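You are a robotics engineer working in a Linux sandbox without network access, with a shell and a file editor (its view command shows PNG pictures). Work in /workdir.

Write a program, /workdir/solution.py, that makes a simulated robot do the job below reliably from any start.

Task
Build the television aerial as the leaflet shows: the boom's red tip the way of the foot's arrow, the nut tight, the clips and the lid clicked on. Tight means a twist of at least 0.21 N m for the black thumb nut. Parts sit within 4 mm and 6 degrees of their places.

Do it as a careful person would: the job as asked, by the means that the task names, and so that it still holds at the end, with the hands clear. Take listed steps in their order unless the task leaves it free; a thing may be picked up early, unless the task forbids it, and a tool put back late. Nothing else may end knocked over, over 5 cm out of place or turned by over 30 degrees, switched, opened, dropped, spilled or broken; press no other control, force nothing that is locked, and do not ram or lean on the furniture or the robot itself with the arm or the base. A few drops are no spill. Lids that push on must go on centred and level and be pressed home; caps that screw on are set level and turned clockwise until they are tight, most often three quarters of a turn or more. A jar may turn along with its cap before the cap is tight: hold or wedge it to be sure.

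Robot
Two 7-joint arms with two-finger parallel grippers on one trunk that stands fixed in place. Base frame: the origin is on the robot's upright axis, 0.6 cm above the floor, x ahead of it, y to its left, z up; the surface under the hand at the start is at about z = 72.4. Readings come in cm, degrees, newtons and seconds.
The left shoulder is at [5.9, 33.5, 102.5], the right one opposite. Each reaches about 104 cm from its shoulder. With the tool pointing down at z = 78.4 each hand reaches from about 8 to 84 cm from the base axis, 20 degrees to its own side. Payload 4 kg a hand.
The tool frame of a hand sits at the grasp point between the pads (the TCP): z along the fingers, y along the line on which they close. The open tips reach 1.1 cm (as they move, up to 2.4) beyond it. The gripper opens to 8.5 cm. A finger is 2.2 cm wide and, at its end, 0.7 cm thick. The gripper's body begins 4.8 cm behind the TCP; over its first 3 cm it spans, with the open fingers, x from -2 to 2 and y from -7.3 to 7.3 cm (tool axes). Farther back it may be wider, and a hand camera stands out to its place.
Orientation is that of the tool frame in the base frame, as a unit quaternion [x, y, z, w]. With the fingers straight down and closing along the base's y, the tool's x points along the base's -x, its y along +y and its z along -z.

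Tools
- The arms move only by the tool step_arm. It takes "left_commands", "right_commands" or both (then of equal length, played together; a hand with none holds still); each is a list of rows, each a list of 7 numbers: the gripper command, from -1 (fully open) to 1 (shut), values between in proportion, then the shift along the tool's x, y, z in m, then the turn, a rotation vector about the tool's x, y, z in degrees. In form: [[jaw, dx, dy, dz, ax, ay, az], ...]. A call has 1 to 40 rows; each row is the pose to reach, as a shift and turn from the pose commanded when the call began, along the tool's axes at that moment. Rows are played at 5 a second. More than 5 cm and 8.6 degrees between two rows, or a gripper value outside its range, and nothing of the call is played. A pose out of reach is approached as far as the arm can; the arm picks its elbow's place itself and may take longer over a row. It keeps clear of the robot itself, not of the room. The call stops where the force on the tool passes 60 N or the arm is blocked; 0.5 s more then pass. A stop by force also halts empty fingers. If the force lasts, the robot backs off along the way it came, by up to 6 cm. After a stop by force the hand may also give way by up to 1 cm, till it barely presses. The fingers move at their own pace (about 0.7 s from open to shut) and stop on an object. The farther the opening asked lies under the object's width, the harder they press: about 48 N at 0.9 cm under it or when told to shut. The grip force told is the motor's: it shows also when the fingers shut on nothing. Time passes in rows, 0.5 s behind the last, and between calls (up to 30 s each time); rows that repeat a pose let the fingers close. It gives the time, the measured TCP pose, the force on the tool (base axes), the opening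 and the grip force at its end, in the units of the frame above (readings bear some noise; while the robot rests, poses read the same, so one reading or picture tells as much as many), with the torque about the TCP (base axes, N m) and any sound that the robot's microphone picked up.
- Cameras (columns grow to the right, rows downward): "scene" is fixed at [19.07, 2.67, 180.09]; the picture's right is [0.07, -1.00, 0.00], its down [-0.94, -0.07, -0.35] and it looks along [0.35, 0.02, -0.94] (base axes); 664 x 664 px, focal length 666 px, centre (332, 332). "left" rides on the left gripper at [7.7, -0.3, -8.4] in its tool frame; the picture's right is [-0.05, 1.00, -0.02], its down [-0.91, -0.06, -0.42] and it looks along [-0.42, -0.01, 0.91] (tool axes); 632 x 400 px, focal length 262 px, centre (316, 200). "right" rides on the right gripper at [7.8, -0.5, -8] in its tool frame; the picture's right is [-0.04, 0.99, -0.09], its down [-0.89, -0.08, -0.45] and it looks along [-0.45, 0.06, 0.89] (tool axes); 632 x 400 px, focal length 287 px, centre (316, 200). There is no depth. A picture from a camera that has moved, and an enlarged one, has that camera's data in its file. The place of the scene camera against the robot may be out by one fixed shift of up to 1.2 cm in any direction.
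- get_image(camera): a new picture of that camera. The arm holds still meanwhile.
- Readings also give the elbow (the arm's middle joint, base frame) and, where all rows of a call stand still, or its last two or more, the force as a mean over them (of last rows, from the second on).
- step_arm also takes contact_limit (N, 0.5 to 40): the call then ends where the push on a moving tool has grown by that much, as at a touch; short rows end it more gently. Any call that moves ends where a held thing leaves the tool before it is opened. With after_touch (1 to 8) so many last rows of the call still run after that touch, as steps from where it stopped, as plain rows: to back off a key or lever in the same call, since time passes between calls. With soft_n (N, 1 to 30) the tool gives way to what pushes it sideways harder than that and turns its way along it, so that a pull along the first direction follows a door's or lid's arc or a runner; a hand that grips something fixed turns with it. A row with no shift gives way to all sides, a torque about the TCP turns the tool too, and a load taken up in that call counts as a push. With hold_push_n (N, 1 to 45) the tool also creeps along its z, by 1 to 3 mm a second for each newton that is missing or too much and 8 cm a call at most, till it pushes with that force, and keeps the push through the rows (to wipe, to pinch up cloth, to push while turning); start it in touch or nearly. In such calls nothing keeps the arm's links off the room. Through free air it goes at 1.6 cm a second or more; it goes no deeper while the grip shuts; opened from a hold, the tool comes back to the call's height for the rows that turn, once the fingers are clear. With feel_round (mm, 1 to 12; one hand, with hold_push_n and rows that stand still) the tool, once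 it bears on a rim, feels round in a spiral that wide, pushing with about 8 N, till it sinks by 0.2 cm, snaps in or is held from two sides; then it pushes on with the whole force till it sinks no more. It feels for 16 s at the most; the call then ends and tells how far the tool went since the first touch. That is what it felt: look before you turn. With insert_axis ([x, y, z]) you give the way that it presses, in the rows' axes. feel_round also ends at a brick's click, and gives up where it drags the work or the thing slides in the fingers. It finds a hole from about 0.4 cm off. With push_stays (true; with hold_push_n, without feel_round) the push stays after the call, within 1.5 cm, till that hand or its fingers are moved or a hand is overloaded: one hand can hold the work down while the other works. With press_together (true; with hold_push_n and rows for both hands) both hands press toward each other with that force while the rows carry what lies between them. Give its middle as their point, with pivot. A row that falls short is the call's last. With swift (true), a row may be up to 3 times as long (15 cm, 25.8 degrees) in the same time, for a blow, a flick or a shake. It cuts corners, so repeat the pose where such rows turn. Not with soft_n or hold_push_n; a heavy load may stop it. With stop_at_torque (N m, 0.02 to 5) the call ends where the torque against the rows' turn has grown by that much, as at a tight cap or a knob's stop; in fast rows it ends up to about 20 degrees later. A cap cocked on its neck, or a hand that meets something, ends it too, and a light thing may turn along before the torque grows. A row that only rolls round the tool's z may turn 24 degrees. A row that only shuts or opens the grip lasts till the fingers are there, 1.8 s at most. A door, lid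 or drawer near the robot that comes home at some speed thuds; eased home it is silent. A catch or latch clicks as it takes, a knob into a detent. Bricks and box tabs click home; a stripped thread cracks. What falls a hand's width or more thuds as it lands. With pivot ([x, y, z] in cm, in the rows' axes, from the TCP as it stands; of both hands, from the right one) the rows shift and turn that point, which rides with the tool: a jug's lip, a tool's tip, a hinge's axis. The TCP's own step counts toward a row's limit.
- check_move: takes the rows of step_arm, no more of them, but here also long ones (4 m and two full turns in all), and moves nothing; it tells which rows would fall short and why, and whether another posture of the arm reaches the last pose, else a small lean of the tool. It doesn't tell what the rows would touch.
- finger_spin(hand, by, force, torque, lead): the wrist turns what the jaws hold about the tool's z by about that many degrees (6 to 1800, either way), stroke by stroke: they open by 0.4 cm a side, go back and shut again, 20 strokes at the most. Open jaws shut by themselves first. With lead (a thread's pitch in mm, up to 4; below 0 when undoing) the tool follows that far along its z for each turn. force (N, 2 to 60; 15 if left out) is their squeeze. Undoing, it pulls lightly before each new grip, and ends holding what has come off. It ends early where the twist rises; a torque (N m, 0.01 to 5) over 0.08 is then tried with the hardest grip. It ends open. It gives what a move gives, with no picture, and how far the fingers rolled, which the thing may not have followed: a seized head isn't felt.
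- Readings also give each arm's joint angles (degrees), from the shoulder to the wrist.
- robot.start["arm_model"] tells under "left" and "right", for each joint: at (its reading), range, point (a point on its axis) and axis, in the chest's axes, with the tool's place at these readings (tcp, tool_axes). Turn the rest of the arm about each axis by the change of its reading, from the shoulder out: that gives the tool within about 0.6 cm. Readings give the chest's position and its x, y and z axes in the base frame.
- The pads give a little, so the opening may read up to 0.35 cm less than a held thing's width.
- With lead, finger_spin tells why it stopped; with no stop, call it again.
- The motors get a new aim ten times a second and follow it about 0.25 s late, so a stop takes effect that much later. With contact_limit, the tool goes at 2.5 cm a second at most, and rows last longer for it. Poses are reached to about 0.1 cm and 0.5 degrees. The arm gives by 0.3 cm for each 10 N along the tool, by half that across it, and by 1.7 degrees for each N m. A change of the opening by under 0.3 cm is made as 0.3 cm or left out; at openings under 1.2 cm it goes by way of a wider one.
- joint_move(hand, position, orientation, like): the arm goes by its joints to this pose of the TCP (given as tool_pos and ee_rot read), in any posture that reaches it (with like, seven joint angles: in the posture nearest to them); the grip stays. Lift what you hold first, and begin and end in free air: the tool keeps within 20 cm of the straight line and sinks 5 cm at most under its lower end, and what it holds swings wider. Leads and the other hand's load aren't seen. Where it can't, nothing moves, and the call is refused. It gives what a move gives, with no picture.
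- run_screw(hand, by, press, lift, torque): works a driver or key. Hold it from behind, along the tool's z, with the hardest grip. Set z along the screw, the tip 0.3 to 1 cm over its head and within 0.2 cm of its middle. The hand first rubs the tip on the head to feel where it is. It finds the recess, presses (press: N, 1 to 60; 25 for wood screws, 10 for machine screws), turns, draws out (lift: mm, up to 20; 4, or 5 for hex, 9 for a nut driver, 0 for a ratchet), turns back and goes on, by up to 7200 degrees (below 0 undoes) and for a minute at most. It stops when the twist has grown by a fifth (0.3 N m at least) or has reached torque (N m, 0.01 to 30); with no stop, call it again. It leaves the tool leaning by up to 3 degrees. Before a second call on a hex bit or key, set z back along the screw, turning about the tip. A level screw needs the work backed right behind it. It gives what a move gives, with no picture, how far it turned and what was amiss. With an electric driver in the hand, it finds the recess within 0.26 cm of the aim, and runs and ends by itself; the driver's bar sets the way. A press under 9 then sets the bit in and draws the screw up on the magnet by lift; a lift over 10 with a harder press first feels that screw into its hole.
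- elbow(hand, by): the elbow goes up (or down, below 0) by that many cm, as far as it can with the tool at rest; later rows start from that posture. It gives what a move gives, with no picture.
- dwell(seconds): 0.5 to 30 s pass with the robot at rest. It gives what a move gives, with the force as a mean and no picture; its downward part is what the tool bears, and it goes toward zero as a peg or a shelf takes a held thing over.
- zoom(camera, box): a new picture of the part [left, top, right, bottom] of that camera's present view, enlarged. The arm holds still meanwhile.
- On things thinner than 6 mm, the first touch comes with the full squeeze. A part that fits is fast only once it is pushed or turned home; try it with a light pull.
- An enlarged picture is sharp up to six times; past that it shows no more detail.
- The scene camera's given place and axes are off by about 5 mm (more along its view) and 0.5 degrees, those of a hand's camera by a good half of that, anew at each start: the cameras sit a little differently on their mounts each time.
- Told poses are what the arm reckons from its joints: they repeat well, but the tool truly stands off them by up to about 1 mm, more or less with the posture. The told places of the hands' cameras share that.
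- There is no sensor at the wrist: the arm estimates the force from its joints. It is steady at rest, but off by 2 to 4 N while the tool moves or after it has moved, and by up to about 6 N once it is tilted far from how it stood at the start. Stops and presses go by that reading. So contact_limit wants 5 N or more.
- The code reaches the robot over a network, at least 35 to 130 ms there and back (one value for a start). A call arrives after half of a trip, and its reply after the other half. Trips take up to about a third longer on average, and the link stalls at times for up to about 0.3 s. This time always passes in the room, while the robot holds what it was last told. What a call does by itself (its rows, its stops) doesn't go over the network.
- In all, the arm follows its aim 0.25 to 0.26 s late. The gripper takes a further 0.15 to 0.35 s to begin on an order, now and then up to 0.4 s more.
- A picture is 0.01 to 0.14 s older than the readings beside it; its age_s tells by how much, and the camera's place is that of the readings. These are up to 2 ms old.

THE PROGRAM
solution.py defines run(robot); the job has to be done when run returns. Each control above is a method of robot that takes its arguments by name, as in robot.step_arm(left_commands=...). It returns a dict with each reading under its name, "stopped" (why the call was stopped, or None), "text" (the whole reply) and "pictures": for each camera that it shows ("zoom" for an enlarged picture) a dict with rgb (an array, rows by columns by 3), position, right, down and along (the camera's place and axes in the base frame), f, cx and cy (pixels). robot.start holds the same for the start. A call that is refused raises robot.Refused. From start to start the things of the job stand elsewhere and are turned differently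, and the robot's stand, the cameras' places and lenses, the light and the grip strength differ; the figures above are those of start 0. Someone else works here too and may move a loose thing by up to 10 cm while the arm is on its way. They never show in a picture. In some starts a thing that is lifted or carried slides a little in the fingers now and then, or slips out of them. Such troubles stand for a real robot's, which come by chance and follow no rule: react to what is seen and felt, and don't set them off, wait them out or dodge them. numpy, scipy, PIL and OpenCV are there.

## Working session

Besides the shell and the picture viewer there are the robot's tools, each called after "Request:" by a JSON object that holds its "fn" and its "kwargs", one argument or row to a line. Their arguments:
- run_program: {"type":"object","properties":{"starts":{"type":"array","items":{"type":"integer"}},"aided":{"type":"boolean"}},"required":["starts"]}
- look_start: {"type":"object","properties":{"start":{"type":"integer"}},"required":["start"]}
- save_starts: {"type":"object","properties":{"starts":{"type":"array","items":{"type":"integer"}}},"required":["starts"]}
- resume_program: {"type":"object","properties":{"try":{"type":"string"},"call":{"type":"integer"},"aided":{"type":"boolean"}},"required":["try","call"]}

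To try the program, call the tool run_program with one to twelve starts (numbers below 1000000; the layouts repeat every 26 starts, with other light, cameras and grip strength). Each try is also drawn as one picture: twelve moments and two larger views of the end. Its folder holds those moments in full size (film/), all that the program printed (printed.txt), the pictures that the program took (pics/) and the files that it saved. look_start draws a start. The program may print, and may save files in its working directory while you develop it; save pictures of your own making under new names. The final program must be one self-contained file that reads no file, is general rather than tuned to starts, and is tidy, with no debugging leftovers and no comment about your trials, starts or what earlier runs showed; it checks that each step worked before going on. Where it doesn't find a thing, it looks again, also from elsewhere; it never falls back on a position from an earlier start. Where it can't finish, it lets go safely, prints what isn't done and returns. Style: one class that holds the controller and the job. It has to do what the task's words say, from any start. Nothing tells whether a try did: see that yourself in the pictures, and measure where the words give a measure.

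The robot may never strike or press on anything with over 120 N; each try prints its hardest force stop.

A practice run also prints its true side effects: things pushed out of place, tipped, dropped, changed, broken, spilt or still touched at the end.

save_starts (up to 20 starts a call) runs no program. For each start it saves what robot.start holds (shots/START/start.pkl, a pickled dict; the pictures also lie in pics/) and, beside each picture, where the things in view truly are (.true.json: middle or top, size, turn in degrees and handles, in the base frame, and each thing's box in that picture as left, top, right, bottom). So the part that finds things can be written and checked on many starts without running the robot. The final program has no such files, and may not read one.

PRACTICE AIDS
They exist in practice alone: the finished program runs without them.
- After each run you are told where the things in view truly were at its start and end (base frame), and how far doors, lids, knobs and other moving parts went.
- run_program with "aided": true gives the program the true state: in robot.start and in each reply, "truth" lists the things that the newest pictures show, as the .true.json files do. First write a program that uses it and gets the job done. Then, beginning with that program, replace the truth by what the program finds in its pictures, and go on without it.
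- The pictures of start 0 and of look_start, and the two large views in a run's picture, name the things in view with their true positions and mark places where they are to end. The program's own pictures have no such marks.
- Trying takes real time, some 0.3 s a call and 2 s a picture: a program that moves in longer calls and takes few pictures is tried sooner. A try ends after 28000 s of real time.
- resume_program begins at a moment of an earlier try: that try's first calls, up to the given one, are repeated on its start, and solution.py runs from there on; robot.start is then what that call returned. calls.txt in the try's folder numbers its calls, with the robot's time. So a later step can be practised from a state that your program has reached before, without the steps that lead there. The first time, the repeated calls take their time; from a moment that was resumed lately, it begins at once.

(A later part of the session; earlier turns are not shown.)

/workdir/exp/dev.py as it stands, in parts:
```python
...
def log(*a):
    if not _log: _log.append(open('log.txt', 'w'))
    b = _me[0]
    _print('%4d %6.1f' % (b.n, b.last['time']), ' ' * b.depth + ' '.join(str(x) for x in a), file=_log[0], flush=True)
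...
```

Request:
{"fn": "run_program", "kwargs": {
  "starts": [0,1,4,9],
  "aided": true
}}

```text
start 0: the program ran to its end; ended at 646 s after 451 calls; force stops 0; side effects: none; picture: runs/015_start0/film.png
truly, at the start (base frame, cm): aerial foot middle [69.3, 11.4, 77.3], turned 166.0 degrees; aerial boom middle [50.9, 8.5, 74.2], turned 90.0 degrees; green balun board middle [56.1, 34.4, 74.0], turned -158.0 degrees; black thumb nut middle [59.9, -6.9, 74.1], turned 111.0 degrees; long reflector rod middle [64.1, 48.0, 74.0], turned -89.0 degrees; folded dipole loop middle [55.8, -18.6, 74.9], turned -104.0 degrees; grey dipole lid middle [56.5, 20.9, 73.9], turned -98.0 degrees; blue director rod middle [61.7, 37.9, 74.7], turned -87.0 degrees; blue director rod middle [70.5, -33.5, 73.4], turned -100.0 degrees; yellow director rod middle [71.5, -14.3, 74.0], turned -11.0 degrees; yellow director rod middle [52.0, -27.3, 74.7], turned -80.0 degrees; orange director rod middle [34.8, -10.3, 73.2], turned 138.0 degrees; orange director rod middle [59.0, -33.9, 73.2], turned -82.0 degrees; green work board middle [61.7, 8.7, 72.8], turned -90.0 degrees
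truly, at the end (base frame, cm): aerial foot middle [35.8, 0.8, 76.5], turned 89.0 degrees; aerial boom middle [35.8, 1.1, 79.0], turned 90.0 degrees; green balun board middle [56.1, 34.4, 74.0], turned -158.0 degrees; black thumb nut middle [35.8, 0.8, 80.4], turned -91.0 degrees; long reflector rod middle [64.1, 48.0, 74.0], turned -92.0 degrees; folded dipole loop middle [58.4, -18.5, 74.9], turned -135.0 degrees; grey dipole lid middle [53.3, 23.6, 73.9], turned -98.0 degrees; blue director rod middle [61.7, 37.9, 74.7], turned -87.0 degrees; blue director rod middle [70.5, -33.5, 73.4], turned -100.0 degrees; yellow director rod middle [71.5, -14.3, 74.0], turned -11.0 degrees; yellow director rod middle [52.0, -27.3, 74.7], turned -80.0 degrees; orange director rod middle [38.4, -26.0, 73.2], turned 90.0 degrees; orange director rod middle [59.0, -33.9, 73.2], turned -82.0 degrees; red valve middle [58.8, 56.9, 76.4], turned -110.0 degrees; tall glass valve middle [64.8, 56.9, 78.1], turned -120.0 degrees; black metal valve middle [58.9, 62.7, 76.2], turned -50.0 degrees
[368] the aerial has been moved; trying again
[451] the nut had been moved; trying again
[451] no way to grip the nut; trying again
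[451] no way to grip the nut; trying again
[451] no way to grip the nut; trying again
Traceback (most recent call last):
  File "solution.py", line 1588, in run
    try: b.build()
         ~~~~~~~^^
  File "solution.py", line 1570, in f
    try: r = inner(s, *a, **k)
             ~~~~~^^^^^^^^^^^^
  File "solution.py", line 1469, in build
    self.persist(self.install, step)
    ~~~~~~~~~~~~^^^^^^^^^^^^^^^^^^^^
  File "solution.py", line 1564, in persist
    s.checkpoint(s.stage); return super().persist(action, *a)
                                  ~~~~~~~~~~~~~~~^^^^^^^^^^^^
  File "solution.py", line 1454, in persist
    raise RuntimeError("too many setbacks")
RuntimeError: too many setbacks

end: stage 4 calls 451 t 645.2 cpu 58

start 1: the program ran to its end; ended at 747 s after 580 calls; force stops 0; side effects: none; picture: runs/015_start1/film.png
truly, at the start (base frame, cm): aerial foot middle [62.2, -13.0, 78.2], turned -89.0 degrees; aerial boom middle [50.3, -5.4, 75.3], turned 88.0 degrees; green balun board middle [56.5, 11.7, 75.1], turned -159.0 degrees; black thumb nut middle [75.2, -39.7, 75.2], turned -68.0 degrees; long reflector rod middle [61.1, 30.6, 75.8], turned 79.0 degrees; folded dipole loop middle [61.0, 24.0, 75.9], turned 77.0 degrees; grey dipole lid middle [60.6, 18.1, 75.0], turned 158.0 degrees; blue director rod middle [52.3, -39.8, 75.1], turned -176.0 degrees; blue director rod middle [47.1, -44.6, 75.1], turned -19.0 degrees; yellow director rod middle [71.3, -48.4, 74.5], turned -100.0 degrees; yellow director rod middle [60.5, -44.4, 75.1], turned -63.0 degrees; orange director rod middle [52.9, -29.4, 75.8], turned 84.0 degrees; orange director rod middle [70.8, -28.9, 75.1], turned 87.0 degrees; green work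 board middle [61.8, -5.5, 74.0], turned -92.0 degrees; aerial leaflet middle [88.3, -7.0, 86.3], turned -92.0 degrees; red valve middle [60.4, 42.6, 77.7], turned -112.0 degrees
truly, at the end (base frame, cm): aerial foot middle [30.8, 4.9, 77.4], turned 62.0 degrees; aerial boom middle [30.9, 5.2, 79.7], turned 62.0 degrees; green balun board middle [56.4, 11.7, 75.1], turned -159.0 degrees; black thumb nut middle [30.8, 4.9, 81.0], turned -32.0 degrees; long reflector rod middle [61.1, 30.6, 75.8], turned 79.0 degrees; folded dipole loop middle [61.0, 24.0, 75.9], turned 77.0 degrees; grey dipole lid middle [60.6, 18.1, 75.0], turned 158.0 degrees; blue director rod middle [52.3, -39.8, 75.1], turned -177.0 degrees; blue director rod middle [47.1, -44.6, 75.1], turned -19.0 degrees; yellow director rod middle [71.2, -48.4, 74.5], turned -99.0 degrees; yellow director rod middle [60.5, -44.4, 75.1], turned -63.0 degrees; orange director rod middle [52.8, -29.4, 75.8], turned 84.0 degrees; orange director rod middle [70.8, -28.9, 75.1], turned 88.0 degrees; red valve middle [60.4, 42.6, 77.7], turned -112.0 degrees; tall glass valve middle [66.5, 42.4, 79.4], turned -122.0 degrees; black metal valve middle [60.6, 48.6, 77.5], turned -52.0 degrees
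[151] the foot had been moved; trying again
[497] the aerial has been moved; trying again
[580] the nut had been moved; trying again
[580] no way to grip the nut; trying again
[580] no way to grip the nut; trying again
[580] no way to grip the nut; trying again
Traceback (most recent call last):
  File "solution.py", line 1588, in run
    try: b.build()
         ~~~~~~~^^
  File "solution.py", line 1570, in f
    try: r = inner(s, *a, **k)
             ~~~~~^^^^^^^^^^^^
  File "solution.py", line 1469, in build
    self.persist(self.install, step)
    ~~~~~~~~~~~~^^^^^^^^^^^^^^^^^^^^
  File "solution.py", line 1564, in persist
    s.checkpoint(s.stage); return super().persist(action, *a)
                                  ~~~~~~~~~~~~~~~^^^^^^^^^^^^
  File "solution.py", line 1454, in persist
    raise RuntimeError("too many setbacks")
RuntimeError: too many setbacks

end: stage 4 calls 580 t 746.3 cpu 53

start 4: the program ran to its end; ended at 1054 s after 861 calls; force stops 0; side effects: none; picture: runs/015_start4/film.png
truly, at the start (base frame, cm): aerial foot middle [69.2, 17.0, 79.0], turned -11.0 degrees; aerial boom middle [56.9, 13.1, 75.8], turned 96.0 degrees; green balun board middle [61.8, 34.7, 75.6], turned 151.0 degrees; black thumb nut middle [68.3, -26.5, 74.9], turned 9.0 degrees; long reflector rod middle [60.1, 55.9, 75.6], turned -92.0 degrees; folded dipole loop middle [65.1, 45.3, 76.5], turned 93.0 degrees; grey dipole lid middle [68.8, 39.7, 75.5], turned -130.0 degrees; blue director rod middle [62.9, -12.3, 76.3], turned 99.0 degrees; blue director rod middle [80.8, -27.8, 74.8], turned 123.0 degrees; yellow director rod middle [66.2, -4.6, 75.6], turned 40.0 degrees; yellow director rod middle [62.0, -21.5, 76.3], turned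 109.0 degrees; orange director rod middle [53.6, -7.5, 74.8], turned -175.0 degrees; orange director rod middle [79.9, -8.0, 75.6], turned -124.0 degrees; green work board middle [67.5, 14.5, 74.4], turned -84.0 degrees
truly, at the end (base frame, cm): aerial foot middle [39.9, 3.5, 78.2], turned 89.0 degrees; aerial boom middle [39.9, 3.7, 80.7], turned 90.0 degrees; green balun board middle [61.8, 34.7, 75.6], turned 151.0 degrees; black thumb nut middle [39.9, 3.5, 82.2], turned 161.0 degrees; long reflector rod middle [60.1, 55.9, 75.6], turned -92.0 degrees; folded dipole loop middle [65.0, 45.3, 76.5], turned 93.0 degrees; grey dipole lid middle [68.7, 39.7, 75.5], turned -130.0 degrees; blue director rod middle [62.9, -12.3, 76.3], turned 99.0 degrees; blue director rod middle [80.8, -27.8, 74.8], turned 123.0 degrees; yellow director rod middle [66.2, -4.7, 75.6], turned 42.0 degrees; yellow director rod middle [62.0, -21.5, 76.3], turned 109.0 degrees; orange director rod middle [77.6, -19.1, 75.6], turned 152.0 degrees; orange director rod middle [79.9, -8.0, 75.6], turned -125.0 degrees; red valve middle [59.3, 61.8, 78.2], turned -104.0 degrees; green work board middle [67.5, 14.5, 74.4], turned -84.0 degrees; tall glass valve middle [70.5, 61.9, 79.4], turned -148.0 degrees
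[778] the aerial has been moved; trying again
[861] the nut had been moved; trying again
[861] no way to grip the nut; trying again
[861] no way to grip the nut; trying again
[861] no way to grip the nut; trying again
Traceback (most recent call last):
  File "solution.py", line 1588, in run
    try: b.build()
         ~~~~~~~^^
  File "solution.py", line 1570, in f
    try: r = inner(s, *a, **k)
             ~~~~~^^^^^^^^^^^^
  File "solution.py", line 1469, in build
    self.persist(self.install, step)
    ~~~~~~~~~~~~^^^^^^^^^^^^^^^^^^^^
  File "solution.py", line 1564, in persist
    s.checkpoint(s.stage); return super().persist(action, *a)
                                  ~~~~~~~~~~~~~~~^^^^^^^^^^^^
  File "solution.py", line 1454, in persist
    raise RuntimeError("too many setbacks")
RuntimeError: too many setbacks

end: stage 4 calls 861 t 1053.2 cpu 75

start 9: the program ran to its end; ended at 643 s after 603 calls; force stops 0; side effects: none; picture: runs/015_start9/film.png
truly, at the start (base frame, cm): aerial foot middle [75.5, -8.8, 78.0], turned 89.0 degrees; aerial boom middle [59.5, 2.1, 74.6], turned 84.0 degrees; green balun board middle [68.1, 6.6, 74.4], turned 128.0 degrees; black thumb nut middle [63.6, -34.9, 74.6], turned 173.0 degrees; long reflector rod middle [72.9, 40.4, 75.2], turned 125.0 degrees; folded dipole loop middle [78.6, 25.7, 75.4], turned -113.0 degrees; grey dipole lid middle [70.7, 15.6, 74.3], turned -106.0 degrees; blue director rod middle [59.8, -29.2, 75.2], turned -95.0 degrees; blue director rod middle [71.9, -34.5, 74.5], turned -19.0 degrees; yellow director rod middle [75.0, -24.7, 75.2], turned 84.0 degrees; yellow director rod middle [48.3, -15.7, 73.7], turned -174.0 degrees; orange director rod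 middle [61.2, -23.3, 75.2], turned 80.0 degrees; orange director rod middle [62.4, -37.9, 74.5], turned -109.0 degrees; green work board middle [70.5, 1.2, 73.2], turned -96.0 degrees
truly, at the end (base frame, cm): aerial foot middle [42.8, 5.0, 77.2], turned 76.0 degrees; aerial boom middle [42.9, 5.4, 79.8], turned 76.0 degrees; green balun board middle [64.2, 23.0, 74.4], turned 128.0 degrees; black thumb nut middle [42.8, 5.0, 81.4], turned -38.0 degrees; long reflector rod middle [72.9, 40.4, 75.2], turned 125.0 degrees; folded dipole loop middle [78.6, 25.7, 75.4], turned -113.0 degrees; grey dipole lid middle [70.7, 15.6, 74.3], turned -106.0 degrees; blue director rod middle [59.8, -29.2, 75.2], turned -95.0 degrees; blue director rod middle [71.9, -34.5, 74.5], turned -19.0 degrees; yellow director rod middle [75.0, -24.7, 75.2], turned 84.0 degrees; yellow director rod middle [41.3, -27.1, 73.7], turned 84.0 degrees; orange director rod middle [61.2, -23.3, 75.2], turned 80.0 degrees; orange director rod middle [62.4, -37.9, 74.5], turned -114.0 degrees; black metal valve middle [68.0, 53.1, 76.2], turned 0.0 degrees; red valve middle [72.1, 49.3, 77.0], turned -116.0 degrees; tall glass valve middle [78.3, 48.7, 78.7], turned -126.0 degrees
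[335] the aerial has been moved; trying again
[479] the nut is nowhere to be seen; trying again
[603] no way to grip the nut; trying again
[603] no way to grip the nut; trying again
[603] no way to grip the nut; trying again
Traceback (most recent call last):
  File "solution.py", line 1588, in run
    try: b.build()
         ~~~~~~~^^
  File "solution.py", line 1570, in f
    try: r = inner(s, *a, **k)
             ~~~~~^^^^^^^^^^^^
  File "solution.py", line 1469, in build
    self.persist(self.install, step)
    ~~~~~~~~~~~~^^^^^^^^^^^^^^^^^^^^
  File "solution.py", line 1564, in persist
    s.checkpoint(s.stage); return super().persist(action, *a)
                                  ~~~~~~~~~~~~~~~^^^^^^^^^^^^
  File "solution.py", line 1454, in persist
    raise RuntimeError("too many setbacks")
RuntimeError: too many setbacks

end: stage 4 calls 603 t 642.7 cpu 106
```

```bash
cd /workdir && cat > lg.sh <<'EOF'
#!/bin/bash
# lg.sh RUN_start from to [width]  : log lines in a call range, compact
awk -v a=$2 -v b=$3 '$1>=a && $1<=b' /workdir/runs/$1/log.txt | grep -v "plan_\|> aim\|< aim\|> feel\|> travel\|CHECKP\|< look_at\|uncover" | sed -E 's/ +/ /g; s/, /,/g; s/step_ //; s/ cpu 0\.[0-9]//; s/\x27//g' | cut -c1-${4:-210}
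EOF
chmod +x lg.sh; grep -h " add " runs/015_start{0,4}/log.txt | sed -E 's/ +/ /g' | cut -c1-130 | head -14; grep -n "CHECKP" runs/015_start0/log.txt; ./lg.sh 015_start0 175 262
```

```text
 103 71.7 add footP(69.32 11.43 73.29 y166.1 t0.0) ERR [0.02 0.04 0.11] yaw 166.1/166.0 tilt 0.0/0 z [73.2, 81.4]
 103 71.7 add boomP(50.91 8.20 73.25 y89.6 t0.1) ERR [ 0.01 0. -0. ] yaw 89.6/90.0 tilt 0.1/0 z [73.2, 75.1]
 103 71.7 add yellowP(52.06 -27.28 73.28 y98.8 t2.8) ERR [0.06 0.09 0.09] yaw 98.8/-80.0 tilt 2.8/0 z [73.2, 76.2]
 103 71.7 add yellowP(69.95 -13.97 74.17 y-12.1 t90.8) ERR [-0.07 0.02 0.15] yaw -12.1/-11.0 tilt 90.8/90 z [73.2, 74.8]
 103 71.7 add orangeP(36.13 -11.25 73.22 y138.1 t88.9) ERR [0.21 0.06 0.05] yaw 138.1/138.0 tilt 88.9/90 z [72.4, 74.0]
 103 71.7 add orangeP(58.82 -32.26 73.40 y-82.7 t88.4) ERR [0.01 0.14 0.24] yaw -82.7/-82.0 tilt 88.4/90 z [72.4, 74.0]
 103 71.7 add blueP(69.13 -33.83 73.28 y16.1 t88.9) ERR [ 0.09 0.09 -0.09] yaw 16.1/-100.0 tilt 88.9/88 z [71.9, 74.9]
 103 71.7 add blueP(61.78 37.91 73.22 y93.1 t0.5) ERR [0.07 0. 0.03] yaw 93.1/-87.0 tilt 0.5/0 z [73.2, 76.2]
 103 71.7 add dipoleP(55.77 -18.51 73.37 y75.5 t1.1) ERR [0. 0.09 0.14] yaw 75.5/-104.0 tilt 1.1/0 z [73.2, 76.6]
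 103 71.7 add lidP(56.45 21.18 72.97 y83.0 t1.8) ERR [-0.03 0.27 -0.25] yaw 83.0/-98.0 tilt 1.8/0 z [73.2, 74.6]
 103 71.7 add reflectorP(64.23 49.48 74.10 y-92.4 t90.2) ERR [ 0.07 -0.03 0.09] yaw -92.4/-89.0 tilt 90.2/90 z [73.2, 74.8]
 103 71.7 add nutP(59.92 -6.97 73.10 y0.0 t0.1) ERR [ 0.02 -0.07 -0.08] yaw 0.0/111.0 tilt 0.1/0 z [73.2, 75.0]
 103 71.7 add balunP(56.12 34.37 73.25 y22.1 t0.2) ERR [ 0.02 -0.03 0.04] yaw 22.1/-158.0 tilt 0.2/0 z [73.2, 74.8]
 451 645.2 add nutP(81.79 4.16 72.58 y-0.9 t12.2) ERR [45.86 3.51 -6.93] yaw -0.9/-91.0 tilt 12.2/0 z [79.5, 81.3]
2:   0    0.0  CHECKPOINT 0
22:  42   44.2  CHECKPOINT 1
81: 103   71.7  CHECKPOINT 2
250: 184  241.1  CHECKPOINT 3
305: 202  267.2  CHECKPOINT 4
511: 368  588.2     CHECKPOINT err
599: 451  645.2      CHECKPOINT err
614: 451  645.2      CHECKPOINT err
629: 451  645.2      CHECKPOINT err
644: 451  645.2      CHECKPOINT err
648: 451  645.2  CHECKPOINT err
666: 451  645.2 CHECKPOINT end
 175 223.6 . l 2 T(68.95 11.49 80.10 y-14 l9,-2) F [1.1,-0.3,1.6] Tz 0.01 w 2.44 g 47.7 J [10,57,-20,65,23,52,-20] tw7 E [41,27,126] 
 175 223.6 < take left
 176 225.7 . l 4 T(68.94 11.55 81.13 y-14 l9,-2) F [0.3,-0.5,-11.2] Tz -0.01 w 2.44 g 47.8 J [10,56,-20,65,23,54,-19] tw7 E [40,27,126] 
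 177 230.3 . l 16 T(49.84 6.64 81.20 y-14 l9,-2) F [1.7,-0.9,-8.7] Tz 0.04 w 2.44 g 47.4 J [23,39,-15,101,24,34,-39] tw25 E [31,23,135] 
 177 230.3 > set_down left P(34.90 3.00 72.49 y90.0 t0.0)
 178 233.4 . l 12 T(34.96 3.25 82.06 y-90 l-0,-10) F [0.5,-0.3,-10.5] Tz 0.1 w 2.44 g 47.7 J [9,38,-44,116,37,32,14] tw-64 E [32,30,136] 
 179 236.3 . l 10 {contact_limit: 6.0} T(34.94 3.19 79.42 y-90 l0,-10) F [-0.1,0.7,-11.1] Tz 0.09 w 2.44 g 47.7 J [12,41,-40,118,41,28,10] tw-68 E [33,28,135] STOP stopped in row 10 (left hand): the force on th
 179 236.3 < feel 0.10
 179 236.3 > let_go left
 180 237.7 . l 2 T(34.89 3.23 79.41 y-90 l0,-10) F [-0.8,0.2,1.5] Tz 0.08 w 3.73 g 0.2 J [12,41,-40,118,41,27,10] tw-68 E [33,28,135] 
 181 239.5 . l 6 T(34.89 4.38 85.82 y-90 l0,-10) F [1.3,0.2,1.5] Tz -0.19 w 3.73 g 0.1 J [3,35,-51,116,33,37,18] tw-62 E [30,32,137] 
 182 241.1 . l 2 T(34.90 4.37 85.83 y-90 l0,-10) F [1.3,0.1,1.5] Tz -0.18 w 8.49 g 0.1 J [3,35,-51,116,33,37,18] tw-62 E [30,32,137] 
 182 241.1 > inspect left footP(34.94 2.89 72.39 y90.1 t0.2)
 184 241.1 refit footP(34.92 2.79 72.55 y90.0 t0.1) True sc 0.88 n473 mv [-0.02 -0.1 0.16] 0.2 ERR [ 0.01 -0.01 0.16] yaw 90.0/90.0 tilt 0.1/0 z [72.4,80.6]
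 184 241.1 refit boomP(26.02 8.46 72.49 y89.9 t0.0) True sc 0.80 n213 mv [ 0.05 -0.04 0.03] 0.2 ERR [ 0.02 -0.03 0.04] yaw 89.9/90.0 tilt 0.0/0 z [72.4,74.4]
 184 241.1 > install [boom foot [0 0 5.50] 2.60]
 184 241.1 > fetch boom P(34.91 2.79 78.14 y90.0 t0.1)
 184 241.1 > take boomP(26.02 8.46 72.49 y89.9 t0.0) f
 185 243.7 . l 6 T(26.04 14.06 81.72 y-90 l0,-0) F [1.7,-0.3,1.6] Tz 0.06 w 8.49 g 0.2 J [12,28,-41,135,40,29,5] tw-46 E [25,30,140] 
 185 243.7 > inspect left boomP(26.02 8.46 72.49 y89.9 t0.0)
 187 243.7 refit boomP(26.00 8.48 72.50 y89.6 t0.0) True sc 0.90 n280 mv [-0.03 0.02 0. ] 0.2 ERR [-0. -0.01 0.05] yaw 89.6/90.0 tilt 0.0/0 z [72.4,74.4]
 187 243.7 > close_on left boomP(26.00 8.48 72.50 y89.6 t0.0) 134 3.01
 188 246.0 . l 2 T(26.03 14.07 81.72 y-90 l0,-0) F [1.7,-0.2,1.3] Tz 0.08 w 2.99 g 0.2 J [12,28,-41,135,39,29,5] tw-46 E [25,30,140] 
 189 247.6 . l 5 T(26.02 14.08 78.05 y-91 l0,0) F [1.0,-0.6,2.0] Tz 0.14 w 2.99 g 0.0 J [20,33,-31,137,49,21,-3] tw-47 E [27,26,138] 
 190 250.0 . l 9 {contact_limit: 6.0} T(26.00 14.09 75.31 y-90 l0,0) F [1.7,-0.1,2.2] Tz 0.16 w 2.99 g 0.1 J [27,36,-22,138,59,15,-12] tw-45 E [28,22,137] 
 191 251.6 . l 2 T(26.01 14.07 75.32 y-90 l0,0) F [1.5,-0.3,2.0] Tz 0.14 w 1.52 g 47.6 J [27,36,-22,138,59,15,-12] tw-46 E [28,22,137] 
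 191 251.6 < take left
 192 253.4 . l 6 T(26.07 14.08 79.35 y-90 l0,0) F [1.5,-0.2,-0.3] Tz -0.1 w 1.52 g 47.6 J [16,31,-36,136,46,25,-1] tw-46 E [27,28,139] 
 192 253.4 < fetch left
 192 253.4 > seat left [boom foot [0 0 5.50] 2.60]
 193 255.7 . l 8 T(34.87 8.40 85.40 y-90 l0,-0) F [1.9,-0.7,1.6] Tz 0.3 w 1.52 g 47.6 J [8,34,-46,114,34,46,17] tw-49 E [29,31,138] 
 193 255.7 > look_at_seat left [boom foot [0 0 5.50] 2.60]
 195 255.7 refit_held boomP(34.86 2.76 82.59 y89.8 t0.3) sc 0.86 n144 mv [-0. -0.05 0.01] 0.2 sc 0.86 n144 mv [-0. -0.05 0.01] 0.2 ERR [-0.04 -0.03 0.04] yaw 89.8/90.0 tilt 0.3/0 z [82.4,84.5]
 195 255.7 refit_aerial sc 0.75 n113 mv [-0.02 0.01 -0. ] 0.0 [ERR [-0.01 -0. 0.16] yaw 90.0/90.0 tilt 0.1/0 z [72.4,80.6]]
 195 255.7 refit footP(34.89 2.80 72.54 y90.0 t0.1) True sc 0.75 n113 mv [ 0. 0. -0.] 0.0 ERR [-0.01 -0. 0.16] yaw 90.0/90.0 tilt 0.1/0 z [72.4,80.6]
 196 256.9 . l 1 T(34.88 8.44 84.19 y-90 l0,-0) F [1.8,-1.2,0.6] Tz 0.27 w 1.52 g 47.8 J [9,35,-45,115,35,44,15] tw-49 E [29,30,137] 
 197 261.6 . l 21 {contact_limit: 7.0} T(34.90 8.34 80.92 y-90 l0,-0) F [1.1,1.3,6.8] Tz 0.23 w 1.52 g 47.9 J [11,38,-42,117,40,40,11] tw-50 E [31,29,136] 
 197 261.6 < feel 0.32
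 197 261.6 > let_go left 0.70
 198 263.5 . l 2 T(34.89 8.34 80.92 y-90 l0,-0) F [1.6,0.2,1.2] Tz 0.24 w 2.21 g 0.1 J [11,38,-42,117,40,40,11] tw-50 E [31,29,136] 
 199 265.3 . l 6 T(34.92 8.39 87.14 y-90 l0,0) F [1.7,-0.1,1.1] Tz -0.07 w 2.21 g 0.0 J [6,32,-48,113,32,50,18] tw-49 E [28,31,138] 
 199 265.3 > check_seated left boomP(34.90 2.69 78.14 y90.0 t0.5) [boom foot [0 0 5.50] 2.60]
 200 267.2 . l 2 T(34.92 8.38 87.12 y-90 l0,0) F [1.8,-0.2,1.1] Tz -0.07 w 8.49 g 0.0 J [6,32,-48,112,32,50,18] tw-49 E [28,31,138] 
 200 267.2 > look_at_seat left [boom foot [0 0 5.50] 2.60]
 202 267.2 refit_aerial sc 0.72 n441 mv [ 0.01 -0.01 0. ] 0.0 [ERR [-0. -0.02 0.16] yaw 89.9/90.0 tilt 0.1/0 z [72.4,80.6]]
 202 267.2 refit footP(34.92 2.79 72.53 y90.0 t0.1) True sc 0.83 n313 mv [ 0.01 0. -0.02] 0.1 ERR [ 0.01 -0.02 0.14] yaw 90.0/90.0 tilt 0.1/0 z [72.4,80.6]
 202 267.2 refit boomP(34.88 2.70 78.09 y89.9 t0.1) True sc 0.91 n267 mv [-0.02 -0.08 -0.03] 0.1 ERR [-0.02 0.01 0.04] yaw 89.9/90.0 tilt 0.1/0 z [78.0,80.0]
 202 267.2 > install [nut foot [0 0 7.00] 1.10]
 202 267.2 > fetch nut P(34.90 2.78 79.64 y90.0 t0.1)
 202 267.2 > take nutP(59.92 -6.97 73.10 y0.0 t0.1) f
 203 271.3 . l 14 T(39.99 42.01 102.98 y0 l0,-0) F [0.9,-0.5,1.5] Tz 0.1 w 8.51 g 0.1 J [-43,10,-32,101,5,71,9] tw-14 E [10,38,144] 
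 204 274.0 . r 10 T(59.89 -6.96 82.48 y15 l-0,-0) F [-0.7,-0.3,0.9] Tz 0.15 w 5.29 g 0.1 J [21,52,-10,68,9,61,-16] tw-11 E [37,-22,129] 
 205 275.4 . r 2 T(59.91 -6.95 82.48 y15 l-0,0) F [0.4,0.1,1.1] Tz 0.13 w 8.51 g 0.0 J [21,52,-10,68,8,61,-16] tw-11 E [37,-22,129] 
 205 275.4 > inspect right nutP(59.92 -6.97 73.10 y0.0 t0.1)
 207 275.4 refit nutP(59.89 -6.89 73.11 y-0.0 t0.0) True sc 0.85 n132 mv [-0.03 0.08 0.01] 0.1 ERR [-0.01 0.01 -0.08] yaw -0.0/111.0 tilt 0.0/0 z [73.2,75.0]
 207 275.4 > close_on right nutP(59.89 -6.89 73.11 y-0.0 t0.0) 52 4.34
 208 277.3 . r 2 T(59.91 -6.95 82.48 y15 l-0,0) F [0.4,-0.1,0.8] Tz 0.13 w 4.39 g 0.0 J [21,52,-10,68,8,61,-16] tw-11 E [37,-22,129] 
 209 278.9 . r 5 T(59.91 -6.92 78.85 y15 l0,-0) F [0.4,-1.1,1.0] Tz 0.19 w 4.39 g 0.1 J [22,54,-9,70,9,56,-17] tw-11 E [38,-21,127] 
 210 279.7 . r 1 T(59.91 -6.94 78.83 y15 l0,0) F [0.7,-1.3,1.4] Tz 0.11 w 4.39 g 0.1 J [21,54,-9,70,9,56,-17] tw-11 E [38,-21,127] 
 211 280.5 . r 1 T(59.89 -6.85 78.86 y15 l0,0) F [0.3,-1.5,-0.7] Tz 0.1 w 4.39 g 0.2 J [21,54,-9,70,9,56,-17] tw-11 E [38,-21,127] 
 212 282.9 . r 9 {contact_limit: 6.0} T(59.93 -6.89 76.09 y15 l-0,0) F [-0.6,-1.5,1.3] Tz 0.11 w 4.39 g 0.1 J [21,57,-9,70,9,54,-16] tw-11 E [39,-21,126] 
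 213 284.5 . r 2 T(59.93 -6.89 76.10 y15 l-0,0) F [-0.9,-1.5,1.3] Tz 0.08 w 2.83 g 48.1 J [21,57,-9,70,9,54,-16] tw-11 E [39,-21,126] 
 213 284.5 < take right
 214 286.2 . r 6 T(59.92 -6.94 80.13 y15 l-0,0) F [-0.9,-0.7,-0.7] Tz -0.09 w 2.83 g 47.2 J [21,53,-9,69,8,58,-16] tw-11 E [38,-21,128] 
 214 286.2 < fetch right
 214 286.2 > seat right [nut foot [0 0 7.00] 1.10]
 215 289.4 . r 12 T(34.82 2.81 85.43 y15 l0,0) F [1.2,-0.5,-0.3] Tz -0.04 w 2.83 g 47.6 J [45,33,-9,100,7,47,-42] tw-37 E [23,-17,138] 
 215 289.4 > look_at_seat right [nut foot [0 0 7.00] 1.10]
 217 289.4 refit_held nutP(34.79 2.79 82.44 y0.1 t0.7) sc 0.85 n116 mv [-0.01 -0.01 -0. ] 0.3 sc 0.85 n116 mv [-0.01 -0.01 -0. ] 0.5 ERR [-0.02 -0.01 -0.15] yaw 0.1/111.0 tilt 0.7/1 z [82.5,84.4]
 217 289.4 refit_aerial sc 0.87 n712 mv [ 0.04 0.05 -0.05] 0.1 [ERR [ 0.03 0.06 -0.01] yaw 90.0/90.0 tilt 0.1/0 z [78.0,80.0]]
 217 289.4 refit footP(34.95 2.84 72.44 y90.3 t0.3) True sc 0.82 n349 mv [-0.01 -0.01 -0.04] 0.3 ERR [0.03 0.03 0.06] yaw 90.3/90.0 tilt 0.3/0 z [72.4,80.6]
 218 290.6 . r 1 T(35.06 2.79 84.29 y15 l-0,0) F [0.1,-1.3,1.5] Tz 0.02 w 2.83 g 47.8 J [44,35,-9,100,7,46,-42] tw-35 E [23,-17,137] 
 219 291.4 . r 1 T(34.91 2.86 84.24 y15 l-0,-0) F [1.0,-2.1,0.5] Tz 0.07 w 2.83 g 47.6 J [45,35,-9,100,7,46,-42] tw-36 E [23,-17,137] 
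 220 292.2 . r 1 T(35.04 2.88 84.26 y15 l-0,0) F [-0.4,-1.7,1.4] Tz 0.03 w 2.83 g 47.5 J [45,35,-9,100,7,46,-42] tw-36 E [23,-16,137] 
 221 294.9 . r 13 {contact_limit: 7.0} T(34.95 2.84 83.05 y15 l-0,-0) F [-0.9,-1.1,2.5] Tz 0.04 w 2.83 g 47.5 J [45,36,-9,100,7,44,-42] tw-36 E [24,-16,137] STOP stopped in row 10 (right hand): the force on the
 221 294.9 < feel 0.86
 221 294.9 > tighten right
 222 296.4 . l 2 T(39.99 42.00 102.98 y0 l0,-0) F [1.5,-0.7,1.5] Tz 0.06 w 4.0 g 0.2 J [-43,10,-32,101,5,71,9] tw-14 E [10,38,144] 
 223 299.9 . l 14 T(34.88 22.78 83.93 y90 l0,-25) F [1.2,-0.6,0.0] Tz 0.1 w 4.0 g 0.0 J [-27,27,-28,133,-29,27,-62] tw43 E [22,42,140] 
 224 300.7 . l 1 T(34.89 22.28 83.08 y90 l0,-25) F [0.7,-0.4,0.7] Tz 0.16 w 4.0 g 0.1 J [-27,29,-29,134,-30,24,-60] tw40 E [23,43,140] 
 225 301.5 . l 1 T(34.93 22.25 83.12 y90 l0,-25) F [0.6,-0.5,1.1] Tz 0.23 w 4.0 g 0.1 J [-26,28,-28,134,-30,24,-61] tw41 E [23,42,140] 
 226 302.5 . l 1 T(34.92 22.30 82.98 y90 l0,-25) F [1.4,-1.1,1.9] Tz 0.07 w 4.0 g 0.1 J [-27,29,-29,134,-30,24,-60] tw39 E [24,43,140] 
 227 305.3 . l 11 {contact_limit: 6.0} T(34.91 21.12 80.34 y90 l0,-25) F [1.4,-0.6,-1.0] Tz 0.07 w 4.0 g 0.1 J [-25,34,-30,135,-32,16,-59] tw30 E [27,44,137] 
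 227 305.3 < feel 0.08
 228 306.9 . l 2 T(34.90 21.12 80.34 y90 l0,-25) F [1.3,-0.6,-0.9] Tz 0.07 w 1.52 g 47.7 J [-25,34,-30,135,-32,16,-59] tw30 E [27,44,137] 
 229 307.9 . dwell l 0 {seconds: 0.5} T(34.90 21.12 80.35 y90 l0,-25) F [1.3,-0.6,-0.8] Tz 0.06 w 1.52 g 47.8 J [-25,34,-30,135,-32,16,-59] tw30 E [27,44,137] 
 230 308.9 . r 2 T(34.95 2.84 83.05 y15 l-0,-0) F [-1.0,-1.0,2.0] Tz 0.03 w 2.83 g 20.8 J [45,36,-9,100,7,44,-42] tw-36 E [24,-16,137] 
 231 310.8 . r 6 {stop_at_torque: 0.45} T(34.88 2.87 83.02 y-89 l0,-0) F [-0.9,-2.1,-1.2] Tz 0.02 w 2.83 g 20.6 J [91,54,70,103,-56,67,-91] tw-140 E [6,1,127] 
 232 311.9 . dwell r 0 {seconds: 0.5} T(34.90 2.85 83.02 y-89 l0,0) F [-1.5,-0.2,0.6] Tz 0.03 w 2.83 g 20.9 J [91,54,70,103,-56,66,-91] tw-140 E [6,1,127] 
 233 313.1 . r 2 T(35.01 2.83 83.05 y-89 l-0,0) F [-0.4,-0.4,1.0] Tz 0.03 w 4.05 g 0.1 J [91,54,70,103,-56,67,-92] tw-140 E [6,1,127] 
 234 317.4 . r 15 T(35.05 2.83 83.08 y-169 l0,-0) F [1.9,0.1,0.2] Tz 0.09 w 4.05 g 0.1 J [14,57,-68,99,57,66,92] tw140 E [40,-26,126] 
 235 318.5 . dwell r 0 {seconds: 0.5} T(35.00 2.82 83.06 y-169 l-0,-0) F [2.0,-0.2,0.0] Tz 0.11 w 4.05 g 0.1 J [14,56,-68,99,57,66,92] tw140 E [40,-26,126] 
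 236 320.1 . r 2 T(35.00 2.83 83.07 y-169 l-0,-0) F [1.9,-0.1,0.0] Tz 0.11 w 2.83 g 19.9 J [14,56,-68,99,57,66,92] tw140 E [40,-26,126] 
 237 324.2 . r 14 {stop_at_torque: 0.45} T(34.93 2.86 82.98 y-89 l0,0) F [-1.3,-1.6,0.7] Tz 0.1 w 2.83 g 19.9 J [92,56,73,103,-58,69,-90] tw-140 E [6,2,126] 
 238 325.3 . dwell r 0 {seconds: 0.5} T(34.94 2.86 82.98 y-89 l0,0) F [-0.7,0.6,0.6] Tz 0.09 w 2.83 g 19.8 J [92,55,73,103,-58,68,-89] tw-140 E [6,2,126] 
 239 326.7 . r 2 T(34.94 2.86 82.98 y-89 l0,0) F [-0.7,-0.1,0.5] Tz 0.11 w 4.05 g 0.0 J [92,55,73,103,-58,68,-89] tw-140 E [6,2,126] 
 240 331.0 . r 15 T(35.05 2.86 83.00 y-169 l0,-0) F [0.5,-0.7,0.5] Tz 0.09 w 4.05 g 0.1 J [13,58,-69,99,59,68,91] tw140 E [41,-26,125] 
 241 332.1 . dwell r 0 {seconds: 0.5} T(34.98 2.85 82.92 y-169 l0,-0) F [-0.1,-0.8,0.3] Tz 0.12 w 4.05 g 0.0 J [13,58,-69,100,59,68,91] tw140 E [40,-26,125] 
 242 333.5 . r 2 T(34.98 2.84 82.92 y-169 l0,-0) F [-0.2,-0.9,0.5] Tz 0.12 w 2.76 g 16.2 J [13,58,-69,100,59,68,91] tw140 E [40,-26,125] 
 243 338.6 . r 14 {stop_at_torque: 0.45} T(34.97 2.80 82.86 y-88 l0,0) F [1.7,0.4,-0.1] Tz -0.01 w 2.76 g 16.2 J [90,52,68,103,-54,64,-92] tw-140 E [7,1,128] 
 244 339.7 . dwell r 0 {seconds: 0.5} T(34.93 2.72 82.86 y-88 l0,0) F [1.9,1.1,-0.4] Tz -0.02 w 2.76 g 16.2 J [90,52,68,103,-54,64,-92] tw-140 E [7,1,128] 
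 245 341.8 . r 2 T(34.95 2.84 82.84 y-88 l0,0) F [1.5,-0.6,-0.4] Tz -0.04 w 4.07 g 0.1 J [90,52,68,103,-54,64,-92] tw-140 E [7,1,128] 
 246 346.2 . r 14 T(34.99 2.82 82.92 y-169 l-0,0) F [-0.9,0.6,1.3] Tz 0.03 w 4.07 g 0.2 J [13,57,-68,100,58,66,92] tw140 E [40,-26,126] 
 247 347.3 . dwell r 0 {seconds: 0.5} T(34.98 2.83 82.92 y-169 l-0,0) F [-1.1,0.1,0.7] Tz 0.03 w 4.07 g 0.0 J [13,57,-68,100,58,66,92] tw140 E [40,-26,126] 
 248 348.9 . r 2 T(35.00 2.84 82.93 y-169 l0,-0) F [0.4,-1.3,0.2] Tz 0.04 w 2.83 g 18.5 J [14,57,-68,100,58,67,92] tw140 E [40,-26,126] 
 249 353.0 . r 14 {stop_at_torque: 0.45} T(34.94 2.83 82.82 y-89 l0,-0) F [1.9,-0.8,0.7] Tz 0.06 w 2.83 g 18.6 J [91,54,71,103,-56,67,-91] tw-140 E [6,1,127] 
 250 354.2 . dwell r 0 {seconds: 0.5} T(34.94 2.83 82.82 y-88 l0,-0) F [1.6,0.0,0.6] Tz 0.06 w 2.83 g 18.5 J [91,54,71,103,-56,67,-90] tw-140 E [6,1,127] 
 251 355.6 . r 2 T(34.94 2.83 82.82 y-88 l0,-0) F [1.8,0.4,0.8] Tz 0.07 w 4.05 g 0.1 J [91,54,71,103,-56,67,-90] tw-140 E [6,1,127] 
 252 359.9 . r 14 T(35.01 2.83 82.76 y-169 l0,0) F [0.7,-0.6,0.4] Tz 0.12 w 4.05 g 0.0 J [14,57,-68,100,58,66,92] tw140 E [40,-26,126] 
 253 361.0 . dwell r 0 {seconds: 0.5} T(35.00 2.85 82.78 y-169 l0,-0) F [0.3,-0.5,-0.9] Tz 0.09 w 4.05 g 0.0 J [14,57,-68,100,58,66,92] tw140 E [40,-26,126] 
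 254 362.4 . r 2 T(35.01 2.81 82.79 y-169 l0,-0) F [0.4,-1.6,-0.3] Tz 0.11 w 2.83 g 19.3 J [14,57,-68,100,58,67,92] tw140 E [40,-26,126] 
 255 366.6 . r 14 {stop_at_torque: 0.45} T(34.95 2.89 82.72 y-89 l0,0) F [0.0,-2.1,0.1] Tz 0.08 w 2.83 g 19.4 J [91,54,71,103,-57,67,-90] tw-140 E [6,2,127] 
 256 367.6 . dwell r 0 {seconds: 0.5} T(34.95 2.88 82.72 y-88 l0,0) F [-0.8,-0.8,0.3] Tz 0.07 w 2.83 g 19.2 J [91,54,70,103,-56,67,-90] tw-140 E [6,2,126] 
 257 369.4 . r 2 T(34.97 2.84 82.71 y-88 l0,0) F [0.6,-1.0,-0.2] Tz 0.06 w 4.05 g 0.1 J [91,54,70,103,-56,67,-90] tw-140 E [6,1,127] 
 258 373.7 . r 14 T(35.01 2.88 82.71 y-169 l0,0) F [-0.1,-1.3,1.5] Tz 0.14 w 4.05 g 0.0 J [14,57,-68,100,59,66,91] tw139 E [40,-26,126] 
 259 374.8 . dwell r 0 {seconds: 0.5} T(34.98 2.87 82.72 y-169 l0,0) F [0.1,-0.9,1.4] Tz 0.14 w 4.05 g 0.0 J [14,57,-68,100,59,66,91] tw139 E [40,-26,126] 
 260 376.2 . r 2 T(34.98 2.82 82.73 y-169 l0,-0) F [0.5,-2.5,0.3] Tz 0.13 w 2.76 g 16.1 J [14,57,-68,100,59,67,91] tw140 E [40,-26,126] 
 261 380.3 . r 14 {stop_at_torque: 0.45} T(34.94 2.82 82.65 y-89 l0,0) F [0.7,-1.7,-0.4] Tz -0.08 w 2.76 g 16.1 J [92,55,72,103,-58,68,-90] tw-140 E [6,2,126] 
 262 381.4 . dwell r 0 {seconds: 0.5} T(34.94 2.82 82.64 y-88 l0,0) F [1.0,0.0,-0.4] Tz -0.07 w 2.76 g 16.5 J [92,55,72,103,-57,68,-89] tw-140 E [6,2,126] 
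```

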